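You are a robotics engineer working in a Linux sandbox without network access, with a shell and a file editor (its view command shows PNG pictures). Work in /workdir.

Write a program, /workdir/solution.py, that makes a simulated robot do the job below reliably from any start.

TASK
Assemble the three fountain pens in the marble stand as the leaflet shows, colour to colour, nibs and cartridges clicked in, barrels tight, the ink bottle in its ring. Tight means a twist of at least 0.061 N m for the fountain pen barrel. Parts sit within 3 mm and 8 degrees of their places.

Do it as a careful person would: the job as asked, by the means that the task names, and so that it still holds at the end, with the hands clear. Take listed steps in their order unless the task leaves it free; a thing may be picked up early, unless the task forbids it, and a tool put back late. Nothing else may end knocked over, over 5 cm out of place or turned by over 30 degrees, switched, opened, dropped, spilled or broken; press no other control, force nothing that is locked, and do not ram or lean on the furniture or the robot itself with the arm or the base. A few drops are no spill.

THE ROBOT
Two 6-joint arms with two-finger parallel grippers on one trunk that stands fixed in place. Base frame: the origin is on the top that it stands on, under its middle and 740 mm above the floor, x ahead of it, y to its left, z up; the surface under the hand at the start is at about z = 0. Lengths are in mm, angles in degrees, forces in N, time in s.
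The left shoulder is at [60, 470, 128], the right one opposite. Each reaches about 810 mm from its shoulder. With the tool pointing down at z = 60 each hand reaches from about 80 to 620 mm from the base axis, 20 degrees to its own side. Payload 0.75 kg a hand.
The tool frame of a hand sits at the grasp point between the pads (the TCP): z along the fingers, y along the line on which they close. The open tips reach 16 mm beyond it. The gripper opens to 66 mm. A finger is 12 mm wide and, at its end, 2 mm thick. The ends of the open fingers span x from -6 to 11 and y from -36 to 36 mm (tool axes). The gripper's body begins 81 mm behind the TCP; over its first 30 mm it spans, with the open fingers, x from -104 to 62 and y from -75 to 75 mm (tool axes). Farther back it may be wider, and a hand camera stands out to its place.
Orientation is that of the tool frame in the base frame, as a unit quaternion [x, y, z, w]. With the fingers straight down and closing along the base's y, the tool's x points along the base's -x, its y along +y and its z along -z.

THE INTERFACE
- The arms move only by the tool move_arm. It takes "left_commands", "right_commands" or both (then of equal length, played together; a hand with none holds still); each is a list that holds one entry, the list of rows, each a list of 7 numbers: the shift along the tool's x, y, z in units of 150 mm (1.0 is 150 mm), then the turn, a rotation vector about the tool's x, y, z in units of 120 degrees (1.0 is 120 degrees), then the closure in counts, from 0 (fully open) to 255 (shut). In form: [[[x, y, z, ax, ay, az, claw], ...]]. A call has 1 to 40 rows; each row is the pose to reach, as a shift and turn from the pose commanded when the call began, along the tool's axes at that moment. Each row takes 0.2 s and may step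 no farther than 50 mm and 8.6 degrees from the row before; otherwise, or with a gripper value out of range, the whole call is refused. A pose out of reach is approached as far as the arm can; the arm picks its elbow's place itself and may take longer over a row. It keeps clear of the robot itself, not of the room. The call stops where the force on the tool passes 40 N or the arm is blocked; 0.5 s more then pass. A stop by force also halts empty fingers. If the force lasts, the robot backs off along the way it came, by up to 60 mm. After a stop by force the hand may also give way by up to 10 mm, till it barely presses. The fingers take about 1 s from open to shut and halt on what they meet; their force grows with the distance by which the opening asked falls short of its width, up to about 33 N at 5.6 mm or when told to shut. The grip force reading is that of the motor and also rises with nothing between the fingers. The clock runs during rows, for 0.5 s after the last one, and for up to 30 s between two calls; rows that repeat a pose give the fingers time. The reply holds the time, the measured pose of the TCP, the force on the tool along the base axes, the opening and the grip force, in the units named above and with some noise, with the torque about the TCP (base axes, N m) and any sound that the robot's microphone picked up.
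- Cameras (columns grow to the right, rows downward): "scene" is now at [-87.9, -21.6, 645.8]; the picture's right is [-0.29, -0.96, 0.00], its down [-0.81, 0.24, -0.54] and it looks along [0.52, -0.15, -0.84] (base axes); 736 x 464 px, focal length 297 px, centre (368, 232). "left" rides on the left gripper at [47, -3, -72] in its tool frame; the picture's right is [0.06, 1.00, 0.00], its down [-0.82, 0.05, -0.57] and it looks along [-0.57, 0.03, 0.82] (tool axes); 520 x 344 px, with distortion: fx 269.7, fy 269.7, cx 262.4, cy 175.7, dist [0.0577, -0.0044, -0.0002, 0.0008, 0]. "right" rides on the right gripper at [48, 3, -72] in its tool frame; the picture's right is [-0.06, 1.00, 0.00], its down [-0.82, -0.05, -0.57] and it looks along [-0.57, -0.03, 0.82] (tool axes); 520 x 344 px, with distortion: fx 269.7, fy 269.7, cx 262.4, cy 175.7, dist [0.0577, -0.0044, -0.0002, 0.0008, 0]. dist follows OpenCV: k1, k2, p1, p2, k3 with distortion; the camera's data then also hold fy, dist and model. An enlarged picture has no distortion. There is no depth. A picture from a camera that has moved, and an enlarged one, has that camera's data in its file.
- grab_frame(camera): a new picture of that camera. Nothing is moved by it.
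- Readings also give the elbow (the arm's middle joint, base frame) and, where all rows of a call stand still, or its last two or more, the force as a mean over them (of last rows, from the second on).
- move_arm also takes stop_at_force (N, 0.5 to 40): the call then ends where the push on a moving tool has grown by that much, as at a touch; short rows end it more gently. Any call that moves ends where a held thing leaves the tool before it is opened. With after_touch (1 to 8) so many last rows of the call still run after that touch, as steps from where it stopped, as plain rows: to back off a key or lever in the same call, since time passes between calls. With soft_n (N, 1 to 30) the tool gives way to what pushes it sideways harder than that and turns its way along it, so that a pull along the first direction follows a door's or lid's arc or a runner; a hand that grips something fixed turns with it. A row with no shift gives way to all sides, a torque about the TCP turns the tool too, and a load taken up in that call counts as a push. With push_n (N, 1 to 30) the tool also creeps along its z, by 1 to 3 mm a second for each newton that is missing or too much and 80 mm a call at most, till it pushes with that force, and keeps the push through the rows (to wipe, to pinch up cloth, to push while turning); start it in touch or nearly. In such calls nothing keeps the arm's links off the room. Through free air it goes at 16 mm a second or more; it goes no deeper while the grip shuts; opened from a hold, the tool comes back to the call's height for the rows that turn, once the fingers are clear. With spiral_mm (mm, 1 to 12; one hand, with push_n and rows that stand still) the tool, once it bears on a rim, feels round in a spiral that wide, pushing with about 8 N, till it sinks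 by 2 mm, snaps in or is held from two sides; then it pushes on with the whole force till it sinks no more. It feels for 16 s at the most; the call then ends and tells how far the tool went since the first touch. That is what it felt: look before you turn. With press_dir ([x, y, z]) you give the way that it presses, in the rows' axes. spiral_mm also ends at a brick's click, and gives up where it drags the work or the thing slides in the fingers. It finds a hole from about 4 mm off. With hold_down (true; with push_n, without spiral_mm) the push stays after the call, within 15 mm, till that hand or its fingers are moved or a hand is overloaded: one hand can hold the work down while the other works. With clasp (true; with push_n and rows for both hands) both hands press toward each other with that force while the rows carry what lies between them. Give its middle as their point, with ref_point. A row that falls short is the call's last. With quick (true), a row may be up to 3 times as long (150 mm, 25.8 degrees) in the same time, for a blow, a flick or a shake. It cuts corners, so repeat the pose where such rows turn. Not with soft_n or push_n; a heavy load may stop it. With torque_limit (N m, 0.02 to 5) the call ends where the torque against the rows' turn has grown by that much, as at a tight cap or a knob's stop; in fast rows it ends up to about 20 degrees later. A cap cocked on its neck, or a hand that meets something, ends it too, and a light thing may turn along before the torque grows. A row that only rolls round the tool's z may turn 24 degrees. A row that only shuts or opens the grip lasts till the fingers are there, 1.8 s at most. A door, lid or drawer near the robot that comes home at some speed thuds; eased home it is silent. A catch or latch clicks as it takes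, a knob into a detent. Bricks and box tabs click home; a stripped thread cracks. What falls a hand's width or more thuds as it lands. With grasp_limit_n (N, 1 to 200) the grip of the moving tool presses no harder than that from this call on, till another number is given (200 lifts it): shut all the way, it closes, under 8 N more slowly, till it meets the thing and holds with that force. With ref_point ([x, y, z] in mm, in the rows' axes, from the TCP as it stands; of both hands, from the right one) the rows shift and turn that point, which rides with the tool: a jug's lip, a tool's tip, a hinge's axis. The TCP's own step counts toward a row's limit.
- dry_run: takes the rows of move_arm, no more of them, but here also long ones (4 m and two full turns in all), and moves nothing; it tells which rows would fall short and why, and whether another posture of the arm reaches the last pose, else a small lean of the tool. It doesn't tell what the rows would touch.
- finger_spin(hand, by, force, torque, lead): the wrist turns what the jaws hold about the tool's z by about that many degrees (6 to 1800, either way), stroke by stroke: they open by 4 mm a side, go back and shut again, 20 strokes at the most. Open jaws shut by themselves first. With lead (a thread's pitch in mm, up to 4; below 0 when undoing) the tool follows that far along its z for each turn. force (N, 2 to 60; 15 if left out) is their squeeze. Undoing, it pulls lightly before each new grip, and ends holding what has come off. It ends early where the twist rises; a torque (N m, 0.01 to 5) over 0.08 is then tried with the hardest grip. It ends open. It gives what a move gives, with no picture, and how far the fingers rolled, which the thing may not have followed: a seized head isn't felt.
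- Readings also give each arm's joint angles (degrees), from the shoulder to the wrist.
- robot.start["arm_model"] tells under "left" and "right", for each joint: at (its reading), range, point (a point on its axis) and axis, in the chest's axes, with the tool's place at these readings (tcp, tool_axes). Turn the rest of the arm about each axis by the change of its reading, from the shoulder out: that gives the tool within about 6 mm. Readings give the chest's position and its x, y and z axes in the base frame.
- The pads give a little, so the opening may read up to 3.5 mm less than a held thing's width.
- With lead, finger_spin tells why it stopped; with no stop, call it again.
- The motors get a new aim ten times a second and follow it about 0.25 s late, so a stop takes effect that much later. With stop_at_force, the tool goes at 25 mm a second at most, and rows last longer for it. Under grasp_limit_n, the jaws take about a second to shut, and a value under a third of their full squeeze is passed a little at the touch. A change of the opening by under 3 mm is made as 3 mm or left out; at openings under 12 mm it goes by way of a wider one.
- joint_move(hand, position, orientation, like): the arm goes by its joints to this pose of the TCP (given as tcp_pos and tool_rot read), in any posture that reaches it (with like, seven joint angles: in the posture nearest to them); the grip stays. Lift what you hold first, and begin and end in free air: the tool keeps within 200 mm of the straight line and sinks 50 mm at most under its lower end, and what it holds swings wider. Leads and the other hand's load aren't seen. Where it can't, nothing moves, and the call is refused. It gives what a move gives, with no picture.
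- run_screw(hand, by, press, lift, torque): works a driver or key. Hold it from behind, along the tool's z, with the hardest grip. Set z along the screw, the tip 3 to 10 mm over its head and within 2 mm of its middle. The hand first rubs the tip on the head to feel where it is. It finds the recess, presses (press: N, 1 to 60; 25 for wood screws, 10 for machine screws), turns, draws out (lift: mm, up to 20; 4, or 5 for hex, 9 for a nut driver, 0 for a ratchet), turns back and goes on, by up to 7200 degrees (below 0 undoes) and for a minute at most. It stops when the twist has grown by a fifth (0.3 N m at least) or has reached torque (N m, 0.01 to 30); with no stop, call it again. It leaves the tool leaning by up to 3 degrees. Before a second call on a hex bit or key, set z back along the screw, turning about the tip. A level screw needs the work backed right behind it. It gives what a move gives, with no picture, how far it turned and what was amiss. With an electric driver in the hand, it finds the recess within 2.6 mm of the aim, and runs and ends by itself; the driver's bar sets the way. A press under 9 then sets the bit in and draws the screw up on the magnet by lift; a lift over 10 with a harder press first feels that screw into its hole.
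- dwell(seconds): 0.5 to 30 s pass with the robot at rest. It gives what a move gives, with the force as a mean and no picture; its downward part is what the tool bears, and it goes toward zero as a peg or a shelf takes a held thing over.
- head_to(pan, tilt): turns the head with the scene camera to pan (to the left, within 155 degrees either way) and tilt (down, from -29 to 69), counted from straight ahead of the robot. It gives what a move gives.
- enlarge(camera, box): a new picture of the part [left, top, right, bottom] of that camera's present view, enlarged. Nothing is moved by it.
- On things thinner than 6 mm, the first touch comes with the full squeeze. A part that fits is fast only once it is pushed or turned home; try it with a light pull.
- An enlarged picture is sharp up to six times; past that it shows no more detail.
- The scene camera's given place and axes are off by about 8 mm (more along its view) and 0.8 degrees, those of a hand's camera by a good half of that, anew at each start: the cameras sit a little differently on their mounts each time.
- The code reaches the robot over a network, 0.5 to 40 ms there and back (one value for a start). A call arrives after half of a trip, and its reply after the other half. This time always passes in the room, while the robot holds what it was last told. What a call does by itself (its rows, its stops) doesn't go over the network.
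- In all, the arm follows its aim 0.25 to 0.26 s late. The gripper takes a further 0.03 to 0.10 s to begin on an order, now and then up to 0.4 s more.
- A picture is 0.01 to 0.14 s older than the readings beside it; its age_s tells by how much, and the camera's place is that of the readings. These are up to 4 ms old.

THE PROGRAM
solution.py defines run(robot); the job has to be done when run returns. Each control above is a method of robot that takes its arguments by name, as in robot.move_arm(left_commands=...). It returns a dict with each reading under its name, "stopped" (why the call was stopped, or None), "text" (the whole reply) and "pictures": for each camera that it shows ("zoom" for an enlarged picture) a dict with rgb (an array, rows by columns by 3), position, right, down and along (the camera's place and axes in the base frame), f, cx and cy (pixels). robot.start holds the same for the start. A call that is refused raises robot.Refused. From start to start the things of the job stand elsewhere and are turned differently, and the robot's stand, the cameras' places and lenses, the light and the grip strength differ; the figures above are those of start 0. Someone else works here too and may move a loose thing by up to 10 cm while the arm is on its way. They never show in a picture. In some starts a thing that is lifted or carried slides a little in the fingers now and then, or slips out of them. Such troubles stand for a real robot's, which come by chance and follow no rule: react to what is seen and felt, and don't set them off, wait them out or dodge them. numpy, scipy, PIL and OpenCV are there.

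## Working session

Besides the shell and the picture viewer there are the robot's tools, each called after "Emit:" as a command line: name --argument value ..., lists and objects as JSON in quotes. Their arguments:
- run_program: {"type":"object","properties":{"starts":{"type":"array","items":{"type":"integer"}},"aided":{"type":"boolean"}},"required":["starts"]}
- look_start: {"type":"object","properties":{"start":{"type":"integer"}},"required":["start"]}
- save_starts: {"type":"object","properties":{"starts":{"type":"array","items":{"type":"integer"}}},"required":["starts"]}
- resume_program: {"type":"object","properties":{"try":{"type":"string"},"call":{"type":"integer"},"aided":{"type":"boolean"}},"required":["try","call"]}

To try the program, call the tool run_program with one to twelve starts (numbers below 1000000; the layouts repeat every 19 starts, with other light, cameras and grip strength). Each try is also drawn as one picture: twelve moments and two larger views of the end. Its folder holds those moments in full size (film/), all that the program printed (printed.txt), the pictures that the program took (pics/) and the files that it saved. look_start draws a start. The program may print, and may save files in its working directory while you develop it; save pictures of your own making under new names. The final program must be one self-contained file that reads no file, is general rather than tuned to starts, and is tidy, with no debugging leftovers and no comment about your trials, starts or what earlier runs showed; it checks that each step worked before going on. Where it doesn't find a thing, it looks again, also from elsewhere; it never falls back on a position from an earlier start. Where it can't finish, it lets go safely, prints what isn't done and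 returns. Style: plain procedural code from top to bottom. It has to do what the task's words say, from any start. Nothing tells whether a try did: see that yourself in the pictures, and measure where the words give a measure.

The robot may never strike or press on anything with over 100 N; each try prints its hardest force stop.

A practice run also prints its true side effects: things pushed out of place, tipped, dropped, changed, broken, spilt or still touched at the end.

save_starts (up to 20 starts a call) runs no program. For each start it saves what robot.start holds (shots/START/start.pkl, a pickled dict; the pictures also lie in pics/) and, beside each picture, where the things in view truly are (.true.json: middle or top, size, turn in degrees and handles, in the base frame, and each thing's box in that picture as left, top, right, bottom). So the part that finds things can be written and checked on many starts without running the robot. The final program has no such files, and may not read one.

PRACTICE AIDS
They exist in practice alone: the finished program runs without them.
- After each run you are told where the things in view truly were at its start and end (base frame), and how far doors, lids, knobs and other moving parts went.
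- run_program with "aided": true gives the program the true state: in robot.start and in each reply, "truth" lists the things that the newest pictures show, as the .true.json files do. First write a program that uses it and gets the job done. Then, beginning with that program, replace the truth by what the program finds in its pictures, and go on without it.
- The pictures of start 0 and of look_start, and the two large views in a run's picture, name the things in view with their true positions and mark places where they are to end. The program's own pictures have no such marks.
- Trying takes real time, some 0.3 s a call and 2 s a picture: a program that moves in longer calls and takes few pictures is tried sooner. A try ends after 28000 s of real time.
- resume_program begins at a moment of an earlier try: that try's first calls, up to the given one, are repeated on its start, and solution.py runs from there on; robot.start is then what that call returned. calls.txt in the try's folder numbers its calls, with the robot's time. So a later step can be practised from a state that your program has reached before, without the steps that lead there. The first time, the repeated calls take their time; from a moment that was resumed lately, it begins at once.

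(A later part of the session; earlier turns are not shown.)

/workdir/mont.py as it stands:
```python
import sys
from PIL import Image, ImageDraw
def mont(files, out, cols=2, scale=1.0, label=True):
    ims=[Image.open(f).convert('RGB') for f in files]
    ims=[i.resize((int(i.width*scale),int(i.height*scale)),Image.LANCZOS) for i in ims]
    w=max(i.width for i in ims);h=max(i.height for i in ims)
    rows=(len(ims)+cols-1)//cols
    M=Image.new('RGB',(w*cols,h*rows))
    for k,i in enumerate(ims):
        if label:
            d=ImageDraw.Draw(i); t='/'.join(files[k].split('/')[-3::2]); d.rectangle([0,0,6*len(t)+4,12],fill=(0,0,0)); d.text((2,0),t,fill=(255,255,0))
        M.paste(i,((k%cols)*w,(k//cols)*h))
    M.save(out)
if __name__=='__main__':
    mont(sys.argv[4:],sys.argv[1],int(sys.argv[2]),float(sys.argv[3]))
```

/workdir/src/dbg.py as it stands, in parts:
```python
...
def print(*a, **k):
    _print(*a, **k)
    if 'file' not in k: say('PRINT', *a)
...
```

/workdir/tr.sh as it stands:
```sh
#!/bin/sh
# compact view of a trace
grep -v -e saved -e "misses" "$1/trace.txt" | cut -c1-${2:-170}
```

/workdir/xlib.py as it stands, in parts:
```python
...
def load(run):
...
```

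Emit:
run_program --starts '[2,3,4,5,6,7,8,10,11,12]' --aided true

```text
start 2: the program ran to its end; ended at 1251 s after 751 calls; force stops 0; side effects: none; picture: runs/025_start2/film.png
truly, at the start (base frame, mm): marble pen stand middle [157.0, -54.0, 24.0], turned -90.0 degrees; fountain pen cap middle [306.0, 256.0, 29.0], turned 126.0 degrees; fountain pen cap middle [262.0, 6.0, 29.0], turned 84.0 degrees; fountain pen cap middle [305.0, -33.0, 29.0], turned -174.0 degrees; ink bottle middle [342.0, -94.0, 27.0], turned -5.0 degrees; nib section middle [298.0, 91.0, 44.0], turned 84.0 degrees; ink cartridge middle [173.0, -345.0, 37.0], turned 113.0 degrees; fountain pen barrel middle [208.0, -282.0, 57.0], turned 113.0 degrees; nib section middle [308.0, 181.0, 44.0], turned 84.0 degrees; ink cartridge middle [155.0, -304.0, 37.0], turned 113.0 degrees; fountain pen barrel middle [225.0, -323.0, 57.0], turned 113.0 degrees; nib section middle [303.0, 136.0, 44.0], turned 84.0 degrees; ink cartridge middle [138.0, -262.0, 37.0], turned 113.0 degrees; fountain pen barrel middle [191.0, -240.0, 57.0], turned 113.0 degrees; letter block middle [313.0, 515.0, 21.0], turned -90.0 degrees; thumb nut middle [405.0, 540.0, 7.0], turned 90.0 degrees
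truly, at the end (base frame, mm): marble pen stand middle [157.0, -54.0, 24.0], turned -90.0 degrees; fountain pen cap middle [163.0, 26.0, 53.0], turned 26.0 degrees; fountain pen cap middle [163.0, -26.0, 53.0], turned 26.0 degrees; fountain pen cap middle [163.0, -77.0, 53.0], turned 89.0 degrees; ink bottle middle [157.0, -135.0, 51.0], turned 100.0 degrees; fountain pen barrel middle [163.0, 26.0, 131.0], turned 19.0 degrees; fountain pen barrel middle [163.0, -26.0, 131.0], turned 19.0 degrees; fountain pen barrel middle [163.0, -78.0, 131.0], turned 21.0 degrees; letter block middle [247.0, 465.0, 21.0], turned -90.0 degrees; letter block middle [247.0, 515.0, 21.0], turned -90.0 degrees; letter block middle [313.0, 515.0, 21.0], turned -90.0 degrees; blue type tray middle [280.0, 490.0, 6.0], turned -90.0 degrees; thumb nut middle [405.0, 540.0, 7.0], turned 90.0 degrees; cartridge holder middle [183.0, -292.0, 16.0], turned -67.0 degrees; header stamp block middle [265.0, 720.0, 32.0], turned -90.0 degrees; clamp frame middle [370.0, 720.0, 18.0], turned -90.0 degrees

start 3: the program ran to its end; ended at 1297 s after 762 calls; force stops 0; side effects: none; picture: runs/025_start3/film.png
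truly, at the start (base frame, mm): marble pen stand middle [317.0, -51.0, 24.0], turned 116.0 degrees; fountain pen cap middle [126.0, -17.0, 29.0], turned 93.0 degrees; fountain pen cap middle [107.0, -77.0, 29.0], turned -153.0 degrees; fountain pen cap middle [197.0, 18.0, 29.0], turned -129.0 degrees; ink bottle middle [363.0, -310.0, 27.0], turned 50.0 degrees; nib section middle [183.0, 155.0, 44.0], turned 96.0 degrees; ink cartridge middle [225.0, -310.0, 37.0], turned 90.0 degrees; fountain pen barrel middle [282.0, -265.0, 57.0], turned 90.0 degrees; nib section middle [174.0, 245.0, 44.0], turned 96.0 degrees; ink cartridge middle [225.0, -265.0, 37.0], turned 90.0 degrees; fountain pen barrel middle [282.0, -310.0, 57.0], turned 90.0 degrees; nib section middle [179.0, 200.0, 44.0], turned 96.0 degrees; ink cartridge middle [225.0, -220.0, 37.0], turned 90.0 degrees; fountain pen barrel middle [282.0, -220.0, 57.0], turned 90.0 degrees; letter block middle [313.0, 515.0, 21.0], turned -90.0 degrees; thumb nut middle [405.0, 540.0, 7.0], turned 90.0 degrees
truly, at the end (base frame, mm): marble pen stand middle [317.0, -51.0, 24.0], turned 116.0 degrees; fountain pen cap middle [347.0, -126.0, 53.0], turned 176.0 degrees; fountain pen cap middle [324.0, -79.0, 53.0], turned -64.0 degrees; fountain pen cap middle [301.0, -32.0, 53.0], turned -8.0 degrees; ink bottle middle [280.0, 23.0, 51.0], turned -46.0 degrees; fountain pen barrel middle [347.0, -126.0, 131.0], turned -155.0 degrees; fountain pen barrel middle [323.0, -79.0, 131.0], turned -154.0 degrees; fountain pen barrel middle [301.0, -32.0, 131.0], turned 141.0 degrees; letter block middle [247.0, 465.0, 21.0], turned -90.0 degrees; letter block middle [247.0, 515.0, 21.0], turned -90.0 degrees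; letter block middle [313.0, 515.0, 21.0], turned -90.0 degrees; blue type tray middle [280.0, 490.0, 6.0], turned -90.0 degrees; thumb nut middle [405.0, 540.0, 7.0], turned 90.0 degrees; cartridge holder middle [255.0, -265.0, 16.0], turned -90.0 degrees; header stamp block middle [265.0, 720.0, 32.0], turned -90.0 degrees; nib holder middle [149.0, 197.0, 27.0], turned -84.0 degrees

start 4: the program ran to its end; ended at 1326 s after 795 calls; force stops 0; side effects: none; picture: runs/025_start4/film.png
truly, at the start (base frame, mm): marble pen stand middle [249.0, -50.0, 24.0], turned -76.0 degrees; fountain pen cap middle [420.0, 187.0, 29.0], turned 98.0 degrees; fountain pen cap middle [374.0, -113.0, 29.0], turned 140.0 degrees; fountain pen cap middle [327.0, 163.0, 29.0], turned -118.0 degrees; ink bottle middle [82.0, -39.0, 27.0], turned -5.0 degrees; nib section middle [184.0, 138.0, 44.0], turned 85.0 degrees; ink cartridge middle [266.0, -309.0, 37.0], turned 74.0 degrees; fountain pen barrel middle [333.0, -281.0, 57.0], turned 74.0 degrees; nib section middle [193.0, 228.0, 44.0], turned 85.0 degrees; ink cartridge middle [278.0, -265.0, 37.0], turned 74.0 degrees; fountain pen barrel middle [321.0, -324.0, 57.0], turned 74.0 degrees; nib section middle [188.0, 183.0, 44.0], turned 85.0 degrees; ink cartridge middle [290.0, -222.0, 37.0], turned 74.0 degrees; fountain pen barrel middle [345.0, -238.0, 57.0], turned 74.0 degrees; cartridge holder middle [307.0, -273.0, 16.0], turned -106.0 degrees; nib holder middle [159.0, 186.0, 27.0], turned -95.0 degrees
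truly, at the end (base frame, mm): marble pen stand middle [249.0, -50.0, 24.0], turned -76.0 degrees; fountain pen cap middle [236.0, 29.0, 53.0], turned -18.0 degrees; fountain pen cap middle [248.0, -22.0, 53.0], turned 103.0 degrees; fountain pen cap middle [261.0, -72.0, 53.0], turned 159.0 degrees; ink bottle middle [269.0, -130.0, 51.0], turned -36.0 degrees; fountain pen barrel middle [236.0, 29.0, 131.0], turned 42.0 degrees; fountain pen barrel middle [248.0, -22.0, 131.0], turned 13.0 degrees; ink cartridge middle [261.0, -72.0, 111.0], turned 8.0 degrees; fountain pen barrel middle [261.0, -72.0, 131.0], turned -7.0 degrees; letter block middle [247.0, 465.0, 21.0], turned -90.0 degrees; letter block middle [247.0, 515.0, 21.0], turned -90.0 degrees; letter block middle [313.0, 515.0, 21.0], turned -90.0 degrees; blue type tray middle [280.0, 490.0, 6.0], turned -90.0 degrees; thumb nut middle [405.0, 540.0, 7.0], turned 90.0 degrees; cartridge holder middle [307.0, -274.0, 16.0], turned -106.0 degrees; header stamp block middle [265.0, 720.0, 32.0], turned -90.0 degrees

start 5: the program ran to its end; ended at 1384 s after 799 calls; force stops 0; side effects: fp bottle is still touched; picture: runs/025_start5/film.png
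truly, at the start (base frame, mm): marble pen stand middle [302.0, -43.0, 24.0], turned 148.0 degrees; fountain pen cap middle [107.0, -26.0, 29.0], turned -50.0 degrees; fountain pen cap middle [131.0, 69.0, 29.0], turned 30.0 degrees; fountain pen cap middle [388.0, 142.0, 29.0], turned -58.0 degrees; ink bottle middle [318.0, -198.0, 27.0], turned 5.0 degrees; nib section middle [283.0, 126.0, 44.0], turned 96.0 degrees; ink cartridge middle [141.0, -322.0, 37.0], turned 98.0 degrees; fountain pen barrel middle [191.0, -269.0, 57.0], turned 98.0 degrees; nib section middle [273.0, 216.0, 44.0], turned 96.0 degrees; ink cartridge middle [135.0, -278.0, 37.0], turned 98.0 degrees; fountain pen barrel middle [197.0, -314.0, 57.0], turned 98.0 degrees; nib section middle [278.0, 171.0, 44.0], turned 96.0 degrees; ink cartridge middle [128.0, -233.0, 37.0], turned 98.0 degrees; fountain pen barrel middle [184.0, -225.0, 57.0], turned 98.0 degrees; letter block middle [313.0, 515.0, 21.0], turned -90.0 degrees; thumb nut middle [405.0, 540.0, 7.0], turned 90.0 degrees
truly, at the end (base frame, mm): marble pen stand middle [297.0, -11.0, 24.0], turned 144.0 degrees; fountain pen cap middle [358.0, -63.0, 53.0], turned 84.0 degrees; fountain pen cap middle [317.0, -33.0, 53.0], turned -156.0 degrees; fountain pen cap middle [275.0, -2.0, 53.0], turned -96.0 degrees; ink bottle middle [215.0, -475.0, 317.0], turned -91.0 degrees; fountain pen barrel middle [358.0, -64.0, 131.0], turned -117.0 degrees; fountain pen barrel middle [317.0, -33.0, 131.0], turned -117.0 degrees; fountain pen barrel middle [275.0, -2.0, 131.0], turned 63.0 degrees; letter block middle [247.0, 465.0, 21.0], turned -90.0 degrees; letter block middle [247.0, 515.0, 21.0], turned -90.0 degrees; letter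 block middle [313.0, 515.0, 21.0], turned -90.0 degrees; blue type tray middle [280.0, 490.0, 6.0], turned -90.0 degrees; thumb nut middle [405.0, 540.0, 7.0], turned 90.0 degrees; cartridge holder middle [164.0, -274.0, 16.0], turned -82.0 degrees; header stamp block middle [265.0, 720.0, 32.0], turned -90.0 degrees; clamp frame middle [370.0, 720.0, 18.0], turned -90.0 degrees
blue nib: the blue cap is not where it was
bottle: the stand is not where it was
bottle: it does not sit in the fingers as it did
bottle: it does not sit in the fingers as it did
bottle: it does not sit in the fingers as it did
bottle: it does not sit in the fingers as it did
not done bottle

start 6: the program ran to its end; ended at 1403 s after 852 calls; force stops 0; side effects: fp bottle is still touched; picture: runs/025_start6/film.png
truly, at the start (base frame, mm): marble pen stand middle [320.0, -11.0, 24.0], turned 26.0 degrees; fountain pen cap middle [93.0, -14.0, 29.0], turned 170.0 degrees; fountain pen cap middle [167.0, 142.0, 29.0], turned 51.0 degrees; fountain pen cap middle [104.0, 174.0, 29.0], turned 157.0 degrees; ink bottle middle [216.0, -159.0, 27.0], turned -53.0 degrees; nib section middle [363.0, 172.0, 44.0], turned 70.0 degrees; ink cartridge middle [224.0, -359.0, 37.0], turned 100.0 degrees; fountain pen barrel middle [272.0, -305.0, 57.0], turned 100.0 degrees; nib section middle [393.0, 257.0, 44.0], turned 70.0 degrees; ink cartridge middle [216.0, -315.0, 37.0], turned 100.0 degrees; fountain pen barrel middle [280.0, -349.0, 57.0], turned 100.0 degrees; nib section middle [378.0, 214.0, 44.0], turned 70.0 degrees; ink cartridge middle [209.0, -270.0, 37.0], turned 100.0 degrees; fountain pen barrel middle [265.0, -261.0, 57.0], turned 100.0 degrees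; letter block middle [313.0, 515.0, 21.0], turned -90.0 degrees; thumb nut middle [405.0, 540.0, 7.0], turned 90.0 degrees
truly, at the end (base frame, mm): marble pen stand middle [353.0, 11.0, 24.0], turned 22.0 degrees; fountain pen cap middle [277.0, -13.0, 53.0], turned -158.0 degrees; fountain pen cap middle [325.0, 6.0, 53.0], turned 82.0 degrees; fountain pen cap middle [373.0, 26.0, 53.0], turned 142.0 degrees; ink bottle middle [231.0, 466.0, 302.0], turned -28.0 degrees; fountain pen barrel middle [277.0, -13.0, 131.0], turned 122.0 degrees; fountain pen barrel middle [325.0, 6.0, 131.0], turned -56.0 degrees; nib section middle [373.0, 26.0, 72.0], turned -43.0 degrees; fountain pen barrel middle [373.0, 26.0, 131.0], turned 47.0 degrees; letter block middle [247.0, 465.0, 21.0], turned -90.0 degrees; letter block middle [247.0, 515.0, 21.0], turned -90.0 degrees; letter block middle [313.0, 515.0, 21.0], turned -90.0 degrees; blue type tray middle [280.0, 490.0, 6.0], turned -90.0 degrees; cartridge holder middle [246.0, -310.0, 16.0], turned -80.0 degrees; thumb nut middle [405.0, 540.0, 7.0], turned 90.0 degrees; header stamp block middle [265.0, 720.0, 32.0], turned -90.0 degrees
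bottle: the stand is not where it was
bottle: it does not sit in the fingers as it did
bottle: it does not sit in the fingers as it did
bottle: it does not sit in the fingers as it did
bottle: it does not sit in the fingers as it did
not done bottle

start 7: the program ran to its end; ended at 1309 s after 789 calls; force stops 0; side effects: none; picture: runs/025_start7/film.png
truly, at the start (base frame, mm): marble pen stand middle [250.0, 0.0, 24.0], turned -100.0 degrees; fountain pen cap middle [361.0, 302.0, 29.0], turned -108.0 degrees; fountain pen cap middle [338.0, 5.0, 29.0], turned -27.0 degrees; fountain pen cap middle [349.0, 174.0, 29.0], turned -178.0 degrees; ink bottle middle [364.0, -107.0, 27.0], turned -169.0 degrees; nib section middle [254.0, 198.0, 44.0], turned 74.0 degrees; ink cartridge middle [241.0, -276.0, 37.0], turned 84.0 degrees; fountain pen barrel middle [302.0, -238.0, 57.0], turned 84.0 degrees; nib section middle [278.0, 284.0, 44.0], turned 74.0 degrees; ink cartridge middle [245.0, -231.0, 37.0], turned 84.0 degrees; fountain pen barrel middle [297.0, -282.0, 57.0], turned 84.0 degrees; nib section middle [266.0, 241.0, 44.0], turned 74.0 degrees; fountain pen barrel middle [307.0, -193.0, 57.0], turned 84.0 degrees; fountain pen leaflet middle [586.0, 26.0, 133.0], turned -89.0 degrees; cartridge holder middle [275.0, -235.0, 16.0], turned -96.0 degrees; nib holder middle [237.0, 249.0, 27.0], turned -106.0 degrees
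truly, at the end (base frame, mm): marble pen stand middle [250.0, 0.0, 24.0], turned -100.0 degrees; fountain pen cap middle [269.0, 78.0, 53.0], turned 137.0 degrees; fountain pen cap middle [260.0, 27.0, 53.0], turned -100.0 degrees; fountain pen cap middle [252.0, -25.0, 53.0], turned 80.0 degrees; ink bottle middle [236.0, -80.0, 51.0], turned -164.0 degrees; fountain pen barrel middle [269.0, 78.0, 131.0], turned 116.0 degrees; fountain pen barrel middle [260.0, 27.0, 131.0], turned 44.0 degrees; fountain pen barrel middle [252.0, -25.0, 131.0], turned 14.0 degrees; letter block middle [247.0, 515.0, 21.0], turned -90.0 degrees; letter block middle [247.0, 565.0, 21.0], turned -90.0 degrees; letter block middle [313.0, 565.0, 21.0], turned -90.0 degrees; blue type tray middle [280.0, 540.0, 6.0], turned -90.0 degrees; nib holder middle [237.0, 249.0, 27.0], turned -106.0 degrees; thumb nut middle [405.0, 590.0, 7.0], turned 90.0 degrees; cartridge holder middle [275.0, -235.0, 16.0], turned -96.0 degrees; header stamp block middle [265.0, 770.0, 32.0], turned -90.0 degrees

start 8: the program ran to its end; ended at 1406 s after 816 calls; force stops 0; side effects: none; picture: runs/025_start8/film.png
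truly, at the start (base frame, mm): marble pen stand middle [200.0, 41.0, 24.0], turned -175.0 degrees; fountain pen cap middle [156.0, -115.0, 29.0], turned 96.0 degrees; fountain pen cap middle [330.0, 142.0, 29.0], turned 47.0 degrees; fountain pen cap middle [254.0, -96.0, 29.0], turned 135.0 degrees; ink bottle middle [384.0, -103.0, 27.0], turned 16.0 degrees; nib section middle [257.0, 152.0, 44.0], turned 99.0 degrees; ink cartridge middle [328.0, -289.0, 37.0], turned 125.0 degrees; fountain pen barrel middle [348.0, -220.0, 57.0], turned 125.0 degrees; nib section middle [243.0, 241.0, 44.0], turned 99.0 degrees; ink cartridge middle [302.0, -252.0, 37.0], turned 125.0 degrees; fountain pen barrel middle [374.0, -256.0, 57.0], turned 125.0 degrees; nib section middle [250.0, 196.0, 44.0], turned 99.0 degrees; ink cartridge middle [276.0, -216.0, 37.0], turned 125.0 degrees; fountain pen barrel middle [322.0, -183.0, 57.0], turned 125.0 degrees; letter block middle [313.0, 515.0, 21.0], turned -90.0 degrees; thumb nut middle [405.0, 540.0, 7.0], turned 90.0 degrees
truly, at the end (base frame, mm): marble pen stand middle [200.0, 41.0, 24.0], turned -175.0 degrees; fountain pen cap middle [176.0, 33.0, 53.0], turned -57.0 degrees; ink bottle middle [118.0, 35.0, 51.0], turned 18.0 degrees; fountain pen barrel middle [280.0, 42.0, 131.0], turned 67.0 degrees; fountain pen barrel middle [228.0, 38.0, 131.0], turned 139.0 degrees; fountain pen barrel middle [176.0, 33.0, 131.0], turned -6.0 degrees; letter block middle [247.0, 465.0, 21.0], turned -90.0 degrees; letter block middle [247.0, 515.0, 21.0], turned -90.0 degrees; letter block middle [313.0, 515.0, 21.0], turned -90.0 degrees; blue type tray middle [280.0, 490.0, 6.0], turned -90.0 degrees; thumb nut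 middle [405.0, 540.0, 7.0], turned 90.0 degrees; header stamp block middle [265.0, 720.0, 32.0], turned -90.0 degrees; cartridge holder middle [326.0, -236.0, 16.0], turned -55.0 degrees; nib holder middle [221.0, 192.0, 27.0], turned -81.0 degrees; clamp frame middle [370.0, 720.0, 18.0], turned -90.0 degrees; frame rest middle [370.0, 720.0, 7.0], turned -90.0 degrees

start 10: the program ran to its end; ended at 1309 s after 801 calls; force stops 0; side effects: none; picture: runs/025_start10/film.png
truly, at the start (base frame, mm): marble pen stand middle [310.0, -4.0, 24.0], turned -2.0 degrees; fountain pen cap middle [347.0, 164.0, 29.0], turned 56.0 degrees; fountain pen cap middle [176.0, -79.0, 29.0], turned -22.0 degrees; fountain pen cap middle [251.0, -132.0, 29.0], turned 53.0 degrees; ink bottle middle [311.0, -398.0, 27.0], turned 84.0 degrees; nib section middle [227.0, 165.0, 44.0], turned 76.0 degrees; ink cartridge middle [332.0, -214.0, 37.0], turned 76.0 degrees; fountain pen barrel middle [398.0, -184.0, 57.0], turned 76.0 degrees; nib section middle [249.0, 252.0, 44.0], turned 76.0 degrees; ink cartridge middle [343.0, -170.0, 37.0], turned 76.0 degrees; fountain pen barrel middle [387.0, -228.0, 57.0], turned 76.0 degrees; nib section middle [238.0, 209.0, 44.0], turned 76.0 degrees; ink cartridge middle [353.0, -127.0, 37.0], turned 76.0 degrees; fountain pen barrel middle [409.0, -140.0, 57.0], turned 76.0 degrees; nib holder middle [209.0, 216.0, 27.0], turned -104.0 degrees; cartridge holder middle [372.0, -177.0, 16.0], turned -104.0 degrees
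truly, at the end (base frame, mm): marble pen stand middle [310.0, -4.0, 24.0], turned -2.0 degrees; fountain pen cap middle [230.0, 5.0, 53.0], turned 117.0 degrees; fountain pen cap middle [334.0, 1.0, 53.0], turned -7.0 degrees; ink bottle middle [392.0, -7.0, 51.0], turned -84.0 degrees; fountain pen barrel middle [230.0, 5.0, 131.0], turned -31.0 degrees; ink cartridge middle [282.0, 3.0, 111.0], turned 72.0 degrees; fountain pen barrel middle [282.0, 3.0, 131.0], turned 71.0 degrees; ink cartridge middle [334.0, 1.0, 111.0], turned 69.0 degrees; fountain pen barrel middle [334.0, 1.0, 131.0], turned 99.0 degrees; letter block middle [247.0, 465.0, 21.0], turned -90.0 degrees; letter block middle [247.0, 515.0, 21.0], turned -90.0 degrees; letter block middle [313.0, 515.0, 21.0], turned -90.0 degrees; blue type tray middle [280.0, 490.0, 6.0], turned -90.0 degrees; thumb nut middle [405.0, 540.0, 7.0], turned 90.0 degrees; header stamp block middle [265.0, 720.0, 32.0], turned -90.0 degrees; nib holder middle [209.0, 216.0, 27.0], turned -104.0 degrees

start 11: the program ran to its end; ended at 1410 s after 859 calls; force stops 0; side effects: none; picture: runs/025_start11/film.png
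truly, at the start (base frame, mm): marble pen stand middle [256.0, -27.0, 24.0], turned 174.0 degrees; fountain pen cap middle [220.0, -150.0, 29.0], turned -180.0 degrees; fountain pen cap middle [65.0, 97.0, 29.0], turned -160.0 degrees; fountain pen cap middle [368.0, -133.0, 29.0], turned -156.0 degrees; ink bottle middle [366.0, 149.0, 27.0], turned 146.0 degrees; nib section middle [245.0, 92.0, 44.0], turned 70.0 degrees; ink cartridge middle [206.0, -399.0, 37.0], turned 80.0 degrees; fountain pen barrel middle [270.0, -365.0, 57.0], turned 80.0 degrees; nib section middle [275.0, 177.0, 44.0], turned 70.0 degrees; ink cartridge middle [214.0, -355.0, 37.0], turned 80.0 degrees; fountain pen barrel middle [262.0, -409.0, 57.0], turned 80.0 degrees; nib section middle [260.0, 135.0, 44.0], turned 70.0 degrees; ink cartridge middle [222.0, -311.0, 37.0], turned 80.0 degrees; fountain pen barrel middle [278.0, -321.0, 57.0], turned 80.0 degrees; thumb nut middle [405.0, 490.0, 7.0], turned 90.0 degrees; letter block middle [313.0, 465.0, 21.0], turned -90.0 degrees
truly, at the end (base frame, mm): marble pen stand middle [256.0, -27.0, 24.0], turned 174.0 degrees; fountain pen cap middle [232.0, -30.0, 53.0], turned -7.0 degrees; ink bottle middle [175.0, -19.0, 51.0], turned 144.0 degrees; fountain pen barrel middle [335.0, -41.0, 131.0], turned -125.0 degrees; fountain pen barrel middle [283.0, -36.0, 131.0], turned -111.0 degrees; fountain pen barrel middle [232.0, -30.0, 131.0], turned -107.0 degrees; letter block middle [247.0, 465.0, 21.0], turned -90.0 degrees; letter block middle [247.0, 415.0, 21.0], turned -90.0 degrees; letter block middle [313.0, 465.0, 21.0], turned -90.0 degrees; blue type tray middle [280.0, 440.0, 6.0], turned -90.0 degrees; cartridge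 holder middle [243.0, -360.0, 16.0], turned -100.0 degrees; thumb nut middle [405.0, 490.0, 7.0], turned 90.0 degrees; header stamp block middle [265.0, 670.0, 32.0], turned -90.0 degrees; clamp frame middle [370.0, 670.0, 18.0], turned -90.0 degrees; frame rest middle [370.0, 670.0, 7.0], turned -90.0 degrees; nib holder middle [232.0, 145.0, 27.0], turned -110.0 degrees
red nib: the red nib is not where it was
yellow barrel: it did not come tight
yellow barrel: it did not come tight
bottle: the bottle is not where it was

start 12: the program ran to its end; ended at 1314 s after 801 calls; force stops 0; side effects: none; picture: runs/025_start12/film.png
truly, at the start (base frame, mm): marble pen stand middle [286.0, -131.0, 24.0], turned 0.0 degrees; fountain pen cap middle [417.0, 45.0, 29.0], turned -170.0 degrees; fountain pen cap middle [362.0, 247.0, 29.0], turned -23.0 degrees; fountain pen cap middle [302.0, -25.0, 29.0], turned -165.0 degrees; ink bottle middle [334.0, 78.0, 27.0], turned -155.0 degrees; nib section middle [231.0, 67.0, 44.0], turned 88.0 degrees; ink cartridge middle [124.0, -306.0, 37.0], turned 60.0 degrees; fountain pen barrel middle [196.0, -295.0, 57.0], turned 60.0 degrees; nib section middle [235.0, 157.0, 44.0], turned 88.0 degrees; fountain pen barrel middle [173.0, -334.0, 57.0], turned 60.0 degrees; nib section middle [233.0, 112.0, 44.0], turned 88.0 degrees; fountain pen barrel middle [218.0, -256.0, 57.0], turned 60.0 degrees; letter block middle [313.0, 515.0, 21.0], turned -90.0 degrees; thumb nut middle [405.0, 540.0, 7.0], turned 90.0 degrees; letter block middle [247.0, 465.0, 21.0], turned -90.0 degrees; blue type tray middle [280.0, 490.0, 6.0], turned -90.0 degrees
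truly, at the end (base frame, mm): marble pen stand middle [286.0, -131.0, 24.0], turned 0.0 degrees; fountain pen cap middle [206.0, -124.0, 53.0], turned 175.0 degrees; fountain pen cap middle [258.0, -125.0, 53.0], turned -120.0 degrees; fountain pen cap middle [310.0, -125.0, 53.0], turned 180.0 degrees; ink bottle middle [369.0, -131.0, 51.0], turned -49.0 degrees; fountain pen barrel middle [206.0, -124.0, 131.0], turned 58.0 degrees; fountain pen barrel middle [258.0, -125.0, 131.0], turned -13.0 degrees; fountain pen barrel middle [310.0, -125.0, 131.0], turned 62.0 degrees; letter block middle [247.0, 465.0, 21.0], turned -90.0 degrees; letter block middle [247.0, 515.0, 21.0], turned -90.0 degrees; letter block middle [313.0, 515.0, 21.0], turned -90.0 degrees; blue type tray middle [280.0, 490.0, 6.0], turned -90.0 degrees; thumb nut middle [405.0, 540.0, 7.0], turned 90.0 degrees; cartridge holder middle [172.0, -282.0, 16.0], turned -120.0 degrees; header stamp block middle [265.0, 720.0, 32.0], turned -90.0 degrees; clamp frame middle [370.0, 720.0, 18.0], turned -90.0 degrees
```

```bash
cd /workdir; for s in 5 6; do ./tr.sh runs/025_start$s 190 | sed -n '/=== bottle/,$p' ; done; ./tr.sh runs/025_start5 190 | grep -B6 -A8 "PRINT blue nib"
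```

```text
[738] assemble === bottle  t=1271 real 790
[738]   choose_grasp 2.0 right around 105 tilt -30
[742]   look #79 bottle m0.89 moved [ 4.9 -0.9 -0.3] lean [-0.3 -0. ] yaw 0.2 est-true [-7.2  3.7 -0.8] tilt 0
[742]   choose_grasp 2.0 right around 105 tilt -30
[746]   look #80 bottle m0.93 moved [ 0.1  0.1 -0.2] lean [-0.3  0. ] yaw 0.0 est-true [-7.1  3.8 -1. ] tilt 0
[752]   creep left -0.8: -1.3,-0.7,-1 -0.8,-1.0,-1 0.2,-0.1,0 0.2,0.0,0 -0.3,-0.2,1
[757]   look #81 stand m0.30 moved [0. 0. 0.] lean [0. 0.] yaw -0.0 est-true [ -5.4 -27.8   0. ] tilt 0
[757] PRINT bottle: the stand is not where it was
[770]   look #82 stand m0.90 moved [-0.2  0.3 -1.2] lean [-0.3  0.2] yaw 1.0 est-true [-8.6  4.3 -1.2] tilt 0
[773]   load #84 m0.26 tip moved [0. 0. 0.] turn [0. 0. 0.] est-true [ 3.8 -2.3 -6.5] tilt 54
[773] PRINT bottle: it does not sit in the fingers as it did
[778]   look #85 stand m0.80 moved [-0.6  1.6  0.2] lean [-0.2 -0.4] yaw 0.3 est-true [-9.2  5.7  0.2] tilt 0
[781]   load #87 m0.22 tip moved [0. 0. 0.] turn [0. 0. 0.] est-true [ 4.2 -1.2 -5.7] tilt 55
[781] PRINT bottle: it does not sit in the fingers as it did
[786]   look #88 stand m0.85 moved [ 0.3 -0.6 -0.2] lean [-0.3 -0.2] yaw 0.1 est-true [-8.9  5.2 -0.2] tilt 0
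[789]   load #90 m0.24 tip moved [0. 0. 0.] turn [0. 0. 0.] est-true [ 4.8 -1.5 -5.2] tilt 54
[789] PRINT bottle: it does not sit in the fingers as it did
[794]   look #91 stand m0.82 moved [-0.1 -0.   0.2] lean [-0.2 -0.4] yaw -0.1 est-true [-9.   5.1  0.2] tilt 0
[797]   load #93 m0.24 tip moved [0. 0. 0.] turn [0. 0. 0.] est-true [ 3.6 -1.1 -6.1] tilt 55
[797] PRINT bottle: it does not sit in the fingers as it did
[797] PRINT not done bottle
[799] end real 887
[791] assemble === bottle  t=1298 real 830
[791]   choose_grasp 3.7 left around 330 tilt -42
[797]   look #88 bottle m0.97 moved [-1.2 -0.9  1.8] lean [0.5 0.4] yaw -0.0 est-true [-6.   1.8  1.3] tilt 0
[797]   choose_grasp 3.1 left around 330 tilt -42
[801]   look #89 bottle m0.95 moved [-0.4 -0.3 -0. ] lean [0.5 0.4] yaw 0.1 est-true [-6.4  1.5  1.3] tilt 0
[807]   creep left 2.0: 1.6,-0.6,-1 0.4,-0.1,0 0.9,0.8,0 -0.7,0.3,-2 -0.0,0.6,-3
[811]   look #90 stand m0.10 moved [0. 0. 0.] lean [0. 0.] yaw 0.0 est-true [-41.7 -11.9 -10. ] tilt 19
[811] PRINT bottle: the stand is not where it was
[823]   look #91 stand m0.86 moved [-0.6 -0.2 -1.6] lean [ 0.4 -0.2] yaw -0.0 est-true [-6.1  2.8 -1.6] tilt 0
[826]   load #93 m0.21 tip moved [0. 0. 0.] turn [0. 0. 0.] est-true [ -7.5  15.6 -10.9] tilt 62
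[826] PRINT bottle: it does not sit in the fingers as it did
[831]   look #94 stand m0.85 moved [-0.  -0.1 -1.1] lean [ 0.4 -0.1] yaw 0.1 est-true [-6.1  2.7 -1.1] tilt 0
[834]   load #96 m0.18 tip moved [0. 0. 0.] turn [0. 0. 0.] est-true [-6.6 15.3 -9.6] tilt 62
[834] PRINT bottle: it does not sit in the fingers as it did
[839]   look #97 stand m0.84 moved [-0.1  0.2 -1.4] lean [ 0.4 -0.2] yaw -0.1 est-true [-6.2  2.9 -1.4] tilt 0
[842]   load #99 m0.16 tip moved [0. 0. 0.] turn [0. 0. 0.] est-true [-6.4 15.  -9.9] tilt 61
[842] PRINT bottle: it does not sit in the fingers as it did
[847]   look #100 stand m0.84 moved [ 0.2  0.  -1.4] lean [ 0.4 -0.2] yaw 0.1 est-true [-6.1  3.  -1.4] tilt 0
[850]   load #102 m0.23 tip moved [0. 0. 0.] turn [0. 0. 0.] est-true [-6.8 14.4 -9.9] tilt 61
[850] PRINT bottle: it does not sit in the fingers as it did
[850] PRINT not done bottle
[852] end real 918
[208]   choose_grasp 2.3 left around 0 tilt -15
[212]   look #29 blue nib m0.87 moved [-1.  -2.2  1.7] lean [-0.6 -0.3] yaw -0.0 est-true [-7.   4.2  1.7] tilt 0
[212]   choose_grasp 1.5 left around 0 tilt -15
[216]   look #30 blue nib m0.81 moved [-0.   0.1 -0.2] lean [-0.9 -0.3] yaw 0.0 est-true [-6.9  4.3  1.5] tilt 0
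[222]   creep left 0.5: 0.6,1.2,0 0.2,0.2,-0 -0.1,-0.7,-0 -0.2,0.4,0 0.3,0.4,-0
[227]   look #31 blue cap m0.23 moved [0. 0. 0.] lean [0. 0.] yaw -0.0 est-true [-10.3   3.9   0. ] tilt 0
[227] PRINT blue nib: the blue cap is not where it was
[240]   look #32 blue cap m0.94 moved [ 0.5 -1.  -0.2] lean [-0.3 -0. ] yaw 0.0 est-true [-9.5  3.4 -0.2] tilt 0
[241]   load #33 m0.95 tip moved [ 1.5  0.1 -0.5] turn [-0.   0.7  0.2] est-true [-10.8   4.2  -1.1] tilt 1
[261]   creep left 3.5: 0.2,-0.4,1 0.3,-0.9,1 -1.7,-0.0,-1 -1.2,-0.5,1 0.8,0.8,-0 2.9,0.8,-3 1.1,0.6,-1 -0.1,-0.2,4 -0.7,-0.9,0 -0.9,-0.5,-3 -1.0,0.0,-1 -0.8,-0.2,0 -0.8,0.5,-3 -0.3,0.8,1 0.
[261]   lower [ 2.4 -0.4  0.5  0.1 -0.6  0. ] F [ 4.  -6.   8.1] w 14.2 g 33
[262]   push 8 N [-1.2 -0.6 -0.1 -0.3  0.1  0.2] F [ 5.  -8.4 13.6] w 14.2 g 33
[263]     heard: snap
[263]   push 12 N [-2.4 -0.3 -1.  -0.5  0.4  0.1] F [ 1.4 -1.7 16.2] w 14.2 g 33
[268]   look #34 blue nib m0.87 moved [ 0.  -1.8  0.8] lean [-0.5  0.3] yaw -0.1 est-true [-10.1   2.8  -0.1] tilt 0
```

```bash
cd /workdir && ./tr.sh runs/025_start11 190 | grep -B4 -A6 -e "PRINT red nib" -e "PRINT bottle";  ./tr.sh runs/025_start11 190 | sed -n '/=== yellow barrel/,/=== bottle/p' | grep -v creep
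```

```text
[162]   look #23 yellow cap m0.94 moved [0.3 0.2 0.2] lean [ 0.6 -0.2] yaw 0.2 est-true [ 5.9 12.3  0.3] tilt 0
[162] assemble === red nib  t=263 real 202
[162]   choose_grasp 1.8 right around 45 tilt -15
[166]   look #24 red nib m0.22 moved [0. 0. 0.] lean [0. 0.] yaw 0.0 est-true [ 8.2 12.6  0. ] tilt 0
[166] PRINT red nib: the red nib is not where it was
[177] [(np.float64(1.11), array([252.8, 103.5,  12. ])), (np.float64(0.8), array([249.7, 466.4,  12. ])), (np.float64(0.48), array([ 252.2, -329.6,   12. ]))]
[177]   choose_grasp 1.8 right around 45 tilt -15
[181]   look #25 red nib m0.88 moved [-1.3  1.5  0.9] lean [-0.3 -0.6] yaw -0.1 est-true [ 6.7 13.3  0.9] tilt 0
[181]   choose_grasp 1.1 right around 60 tilt -15
[185]   look #26 red nib m0.86 moved [-0.1  0.  -0.3] lean [-0.3 -1. ] yaw -0.0 est-true [ 6.6 13.5  0.6] tilt 0
[191]   creep left 0.1: -0.7,-0.1,-1 -0.2,0.1,-2 0.7,0.8,1 1.0,0.7,2 0.5,-0.7,-0
--
[807]   look #88 yellow barrel m0.88 moved [ 0.1 -0.7  1.3] lean [ 0.5 -0.5] yaw -0.0 est-true [ 6.6 11.9  0.9] tilt 0
[807] assemble === bottle  t=1321 real 831
[807]   choose_grasp 2.5 left around 30 tilt -30
[814]   look #89 bottle m0.03 moved [0. 0. 0.] lean [0. 0.] yaw 0.0 est-true [-56.3  36.3  -0.5] tilt 0
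[814] PRINT bottle: the bottle is not where it was
[825] [(np.float64(1.65), array([440.9, 136.6,   0. ])), (np.float64(0.49), array([596.1, 600.9,   0. ])), (np.float64(0.45), array([599.2, 532.4,   0. ])), (np.float64(0.39), array([ -97.3,
[825]   choose_grasp 2.0 left around 0 tilt -30
[829]   look #90 bottle m0.92 moved [-5.3  6.7 -1. ] lean [ 0.2 -0.1] yaw -0.0 est-true [ 3.4 17.4 -1.5] tilt 0
[829]   choose_grasp 2.0 left around 0 tilt -30
[833]   look #91 bottle m0.96 moved [-0.4  0.  -0.7] lean [ 0.2 -0.2] yaw 0.1 est-true [ 3.1 17.4 -2.1] tilt 0
[839]   creep left 1.2: 0.3,0.7,-1 -0.0,0.7,0 -0.1,-0.3,-1 0.1,0.1,1 -0.2,1.1,-1
[653] assemble === yellow barrel  t=1054 real 656
[653]   choose_grasp 0.0 right around 0 tilt 0
[657]   look #75 yellow barrel m0.96 moved [-1.3  3.2  0.1] lean [-0.4  0.1] yaw -0.1 est-true [ 4.8 12.4 -0.4] tilt 0
[657]   choose_grasp 0.0 right around 0 tilt 0
[661]   look #76 yellow barrel m0.93 moved [-0.3 -0.1 -0.7] lean [-0.3  0.1] yaw -0.0 est-true [ 4.6 12.2 -1.1] tilt 0
[672]   look #77 yellow cap m0.89 moved [-0.8 -0.3  0.7] lean [ 0.7 -0.5] yaw -0.0 est-true [ 5.6 12.8  0.7] tilt 0
[673]   load #78 m0.82 tip moved [-0.3  0.3 -0.5] turn [-0.4 -0.1 -0.1] est-true [ 7.9 13.   0.1] tilt 1
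[691]   lower [-0.3 -2.6  2.4 -1.2  0.3  0. ] F [ 2.2  7.3 16.1] w 14.4 g 29
[695]   look #79 yellow barrel m0.79 moved [ 1.2 -0.8  1.3] lean [ 0.5 -0.6] yaw 0.2 est-true [ 7.  12.3  1.2] tilt 0
[695]   choose_stroke ('right', 0, np.int64(300))
[698]   look #80 yellow barrel m0.82 moved [-0.1 -0.1 -0.5] lean [ 0.5 -0.5] yaw -0.0 est-true [ 6.6 12.5  0.7] tilt 0
[702]   look #81 yellow barrel m0.80 moved [ 0.   0.  -0.2] lean [ 0.8 -0.2] yaw -0.0 est-true [ 6.4 12.4  0.5] tilt 0
[717]   stroke False 40:47 40:54 40:78 40:58 40:53 40:42 40:45 25:69 z 160.5 F [0.2 1.1 3.4] w 14.4 g 29
[730]   stroke False 40:44 40:81 40:26 40:28 40:31 40:34 40:49 25:63 z 158.9 F [1.2 3.1 3.8] w 14.4 g 29
[743]   stroke False 40:55 40:59 40:77 40:14 40:61 40:33 40:53 25:49 z 159.0 F [ 0.   0.8 -1.6] w 14.4 g 29
[754]   stroke True 40:97 40:56 40:19 40:78 40:174 10:213 z 158.9 F [ 1.2  3.5 -3.7] w 14.1 g 29
[758]   look #82 yellow barrel m0.74 moved [-1.2 -0.6 -1.5] lean [ 1.1 -0.2] yaw -0.1 est-true [ 6.  12.8  2. ] tilt 0
[758] PRINT yellow barrel: it did not come tight
[762]   choose_stroke ('right', 0, np.int64(300))
[766]   look #83 yellow barrel m0.85 moved [ 1.4  0.  -1.8] lean [ 0.6 -0.3] yaw -0.0 est-true [ 7.  13.   0.2] tilt 0
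[770]   look #84 yellow barrel m0.92 moved [ 0.4  0.3 -0.3] lean [ 0.6 -0.4] yaw -0.1 est-true [ 7.5 13.4 -0. ] tilt 0
[779]   stroke True 40:229 10:189 z 156.4 F [-0.2 -0.5 -1.6] w 14.4 g 29
[783]   look #85 yellow barrel m0.88 moved [ 0.3 -0.6  3.1] lean [ 0.5 -0.5] yaw 0.1 est-true [ 6.7 12.8  3.1] tilt 0
[783] PRINT yellow barrel: it did not come tight
[787]   choose_stroke ('right', 0, np.int64(300))
[790]   look #86 yellow barrel m0.82 moved [-0.   0.1 -2.8] lean [ 0.5 -0.4] yaw -0.0 est-true [ 6.4 13.2  0.2] tilt 0
[794]   look #87 yellow barrel m0.90 moved [ 0.2  0.4 -0.6] lean [ 0.6 -0.4] yaw -0.1 est-true [ 6.5 13.6 -0.4] tilt 0
[803]   stroke True 40:246 10:146 z 156.7 F [ 7.6 14.9  3.2] w 14.1 g 29
[807]   look #88 yellow barrel m0.88 moved [ 0.1 -0.7  1.3] lean [ 0.5 -0.5] yaw -0.0 est-true [ 6.6 11.9  0.9] tilt 0
[807] assemble === bottle  t=1321 real 831
```

```bash
cd /workdir && cat > lg.py <<'EOF'
import pickle,sys
L=pickle.load(open(sys.argv[1]+'/log.pkl','rb')); h=sys.argv[2]
for i in range(int(sys.argv[3])-1,min(len(L),int(sys.argv[4]))):
    r=L[i]['r']; ex=[l for l in r['text'].split('\n') if l.startswith(('heard','stopped'))]
    if h+'_width' in r: print(i+1, L[i]['name'], r['clock'], r[h+'_tcp_pos'], r[h+'_tool_rot'],'F',r[h+'_force'], r[h+'_width'], r[h+'_grasp_force'], len(L[i]['args'].get(h+'_commands',[[]])[0]),*ex)
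    else: print(i+1,L[i]['name'])
EOF
python3 lg.py runs/025_start6 left 807 826; python3 lg.py runs/025_start5 right 752 773;  python3 mont.py tmp/a.png 3 1.0 runs/025_start6/fit_0{90,91,93}.jpg runs/025_start5/fit_0{81,82,84}.jpg runs/025_start5/fit_031.jpg runs/025_start11/fit_0{24,85}.jpg
```

```text
807 move_arm 1326.2 [214.3, -156.5, 62.0] [0.263, 0.898, -0.084, 0.344] F [-0.9, -2.0, 4.4] 44.0 0.1 4
808 move_arm 1327.3 [214.6, -157.0, 62.0] [0.263, 0.896, -0.086, 0.347] F [0.0, 5.9, 3.4] 25.5 32.8 1
809 move_arm 1328.7 [214.3, -155.8, 70.6] [0.263, 0.898, -0.083, 0.342] F [-1.0, -1.9, -8.4] 25.5 33.4 4
810 move_arm 1337.7 [385.4, 54.2, 115.3] [0.695, 0.622, -0.25, 0.259] F [2.2, 4.0, 9.0] 25.5 32.8 32
811 enlarge
812 move_arm 1340.0 [392.7, 62.3, 112.9] [0.692, 0.628, -0.245, 0.259] F [-2.4, 6.3, -1.1] 25.5 33.4 2
813 move_arm 1342.5 [395.5, 66.3, 168.7] [0.691, 0.631, -0.241, 0.257] F [1.6, -0.2, -7.4] 25.5 32.8 10
814 joint_move 1343.2 [395.9, 66.7, 168.6] [0.692, 0.631, -0.239, 0.257] F [4.5, -2.6, -0.3] 25.5 33.3 0
815 move_arm 1349.4 [232.3, 465.8, 333.9] [0.034, 0.999, -0.003, -0.003] F [4.0, -0.1, 1.0] 25.5 32.5 28
816 joint_move 1350.1 [231.7, 466.2, 332.5] [0.034, 0.999, -0.003, -0.005] F [1.9, -0.1, 4.9] 25.5 33.1 0
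817 head_to 1351.1 [231.7, 466.4, 331.7] [0.034, 0.999, -0.003, -0.007] F [0.4, -0.9, 2.7] 25.5 33.1 0
818 enlarge
819 enlarge
820 enlarge
821 enlarge
822 move_arm 1360.3 [408.6, 63.7, 112.8] [0.647, 0.672, -0.234, 0.274] F [-6.3, 5.3, 0.5] 25.5 32.5 28
823 enlarge
824 enlarge
825 enlarge
826 enlarge
752 move_arm 1292.8 [313.7, -200.0, 48.0] [0.801, -0.554, -0.162, -0.158] F [3.0, 0.9, 4.0] 44.4 0.1 3
753 move_arm 1293.9 [313.1, -198.3, 48.8] [0.799, -0.555, -0.165, -0.162] F [-1.8, 0.2, 6.8] 25.6 32.9 1
754 move_arm 1295.2 [312.9, -198.6, 59.2] [0.798, -0.557, -0.165, -0.159] F [0.4, -0.1, -8.5] 25.6 33.5 4
755 move_arm 1306.7 [223.1, 44.2, 107.5] [0.233, 0.929, -0.055, 0.281] F [-0.9, -9.1, 0.1] 25.4 32.5 40
756 move_arm 1307.4 [223.5, 44.6, 107.7] [0.234, 0.929, -0.054, 0.281] F [-1.0, -6.2, -2.8] 25.4 33.1 1
757 enlarge
758 move_arm 1309.7 [223.6, 44.9, 107.9] [0.235, 0.929, -0.052, 0.281] F [0.0, -4.0, -2.1] 25.4 33.4 1
759 move_arm 1312.2 [222.7, 45.3, 167.8] [0.244, 0.927, -0.053, 0.28] F [-2.9, -19.5, -5.0] 25.4 33.5 10
760 joint_move 1313.0 [222.2, 44.8, 170.9] [0.244, 0.927, -0.053, 0.279] F [-1.0, -15.2, -5.0] 25.4 33.1 0
761 move_arm 1321.4 [238.8, -479.2, 332.2] [-0.012, 0.999, -0.035, 0.016] F [5.7, 1.1, 7.2] 25.4 33.0 35
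762 joint_move 1322.1 [238.2, -479.5, 330.4] [-0.012, 0.999, -0.035, 0.015] F [1.6, -0.2, 4.2] 25.4 32.8 0
763 head_to 1323.1 [238.2, -479.5, 330.2] [-0.012, 0.999, -0.035, 0.014] F [1.8, -0.7, 3.9] 25.4 32.7 0
764 enlarge
765 enlarge
766 enlarge
767 enlarge
768 move_arm 1335.9 [211.4, 38.9, 135.1] [0.133, 0.942, -0.067, 0.3] F [2.0, 25.4, 1.2] 25.4 33.0 40
769 move_arm 1337.0 [207.0, 37.2, 106.3] [0.145, 0.947, -0.034, 0.286] F [1.2, 22.1, -1.0] 25.4 32.8 3
770 enlarge
771 enlarge
772 enlarge
773 enlarge
```

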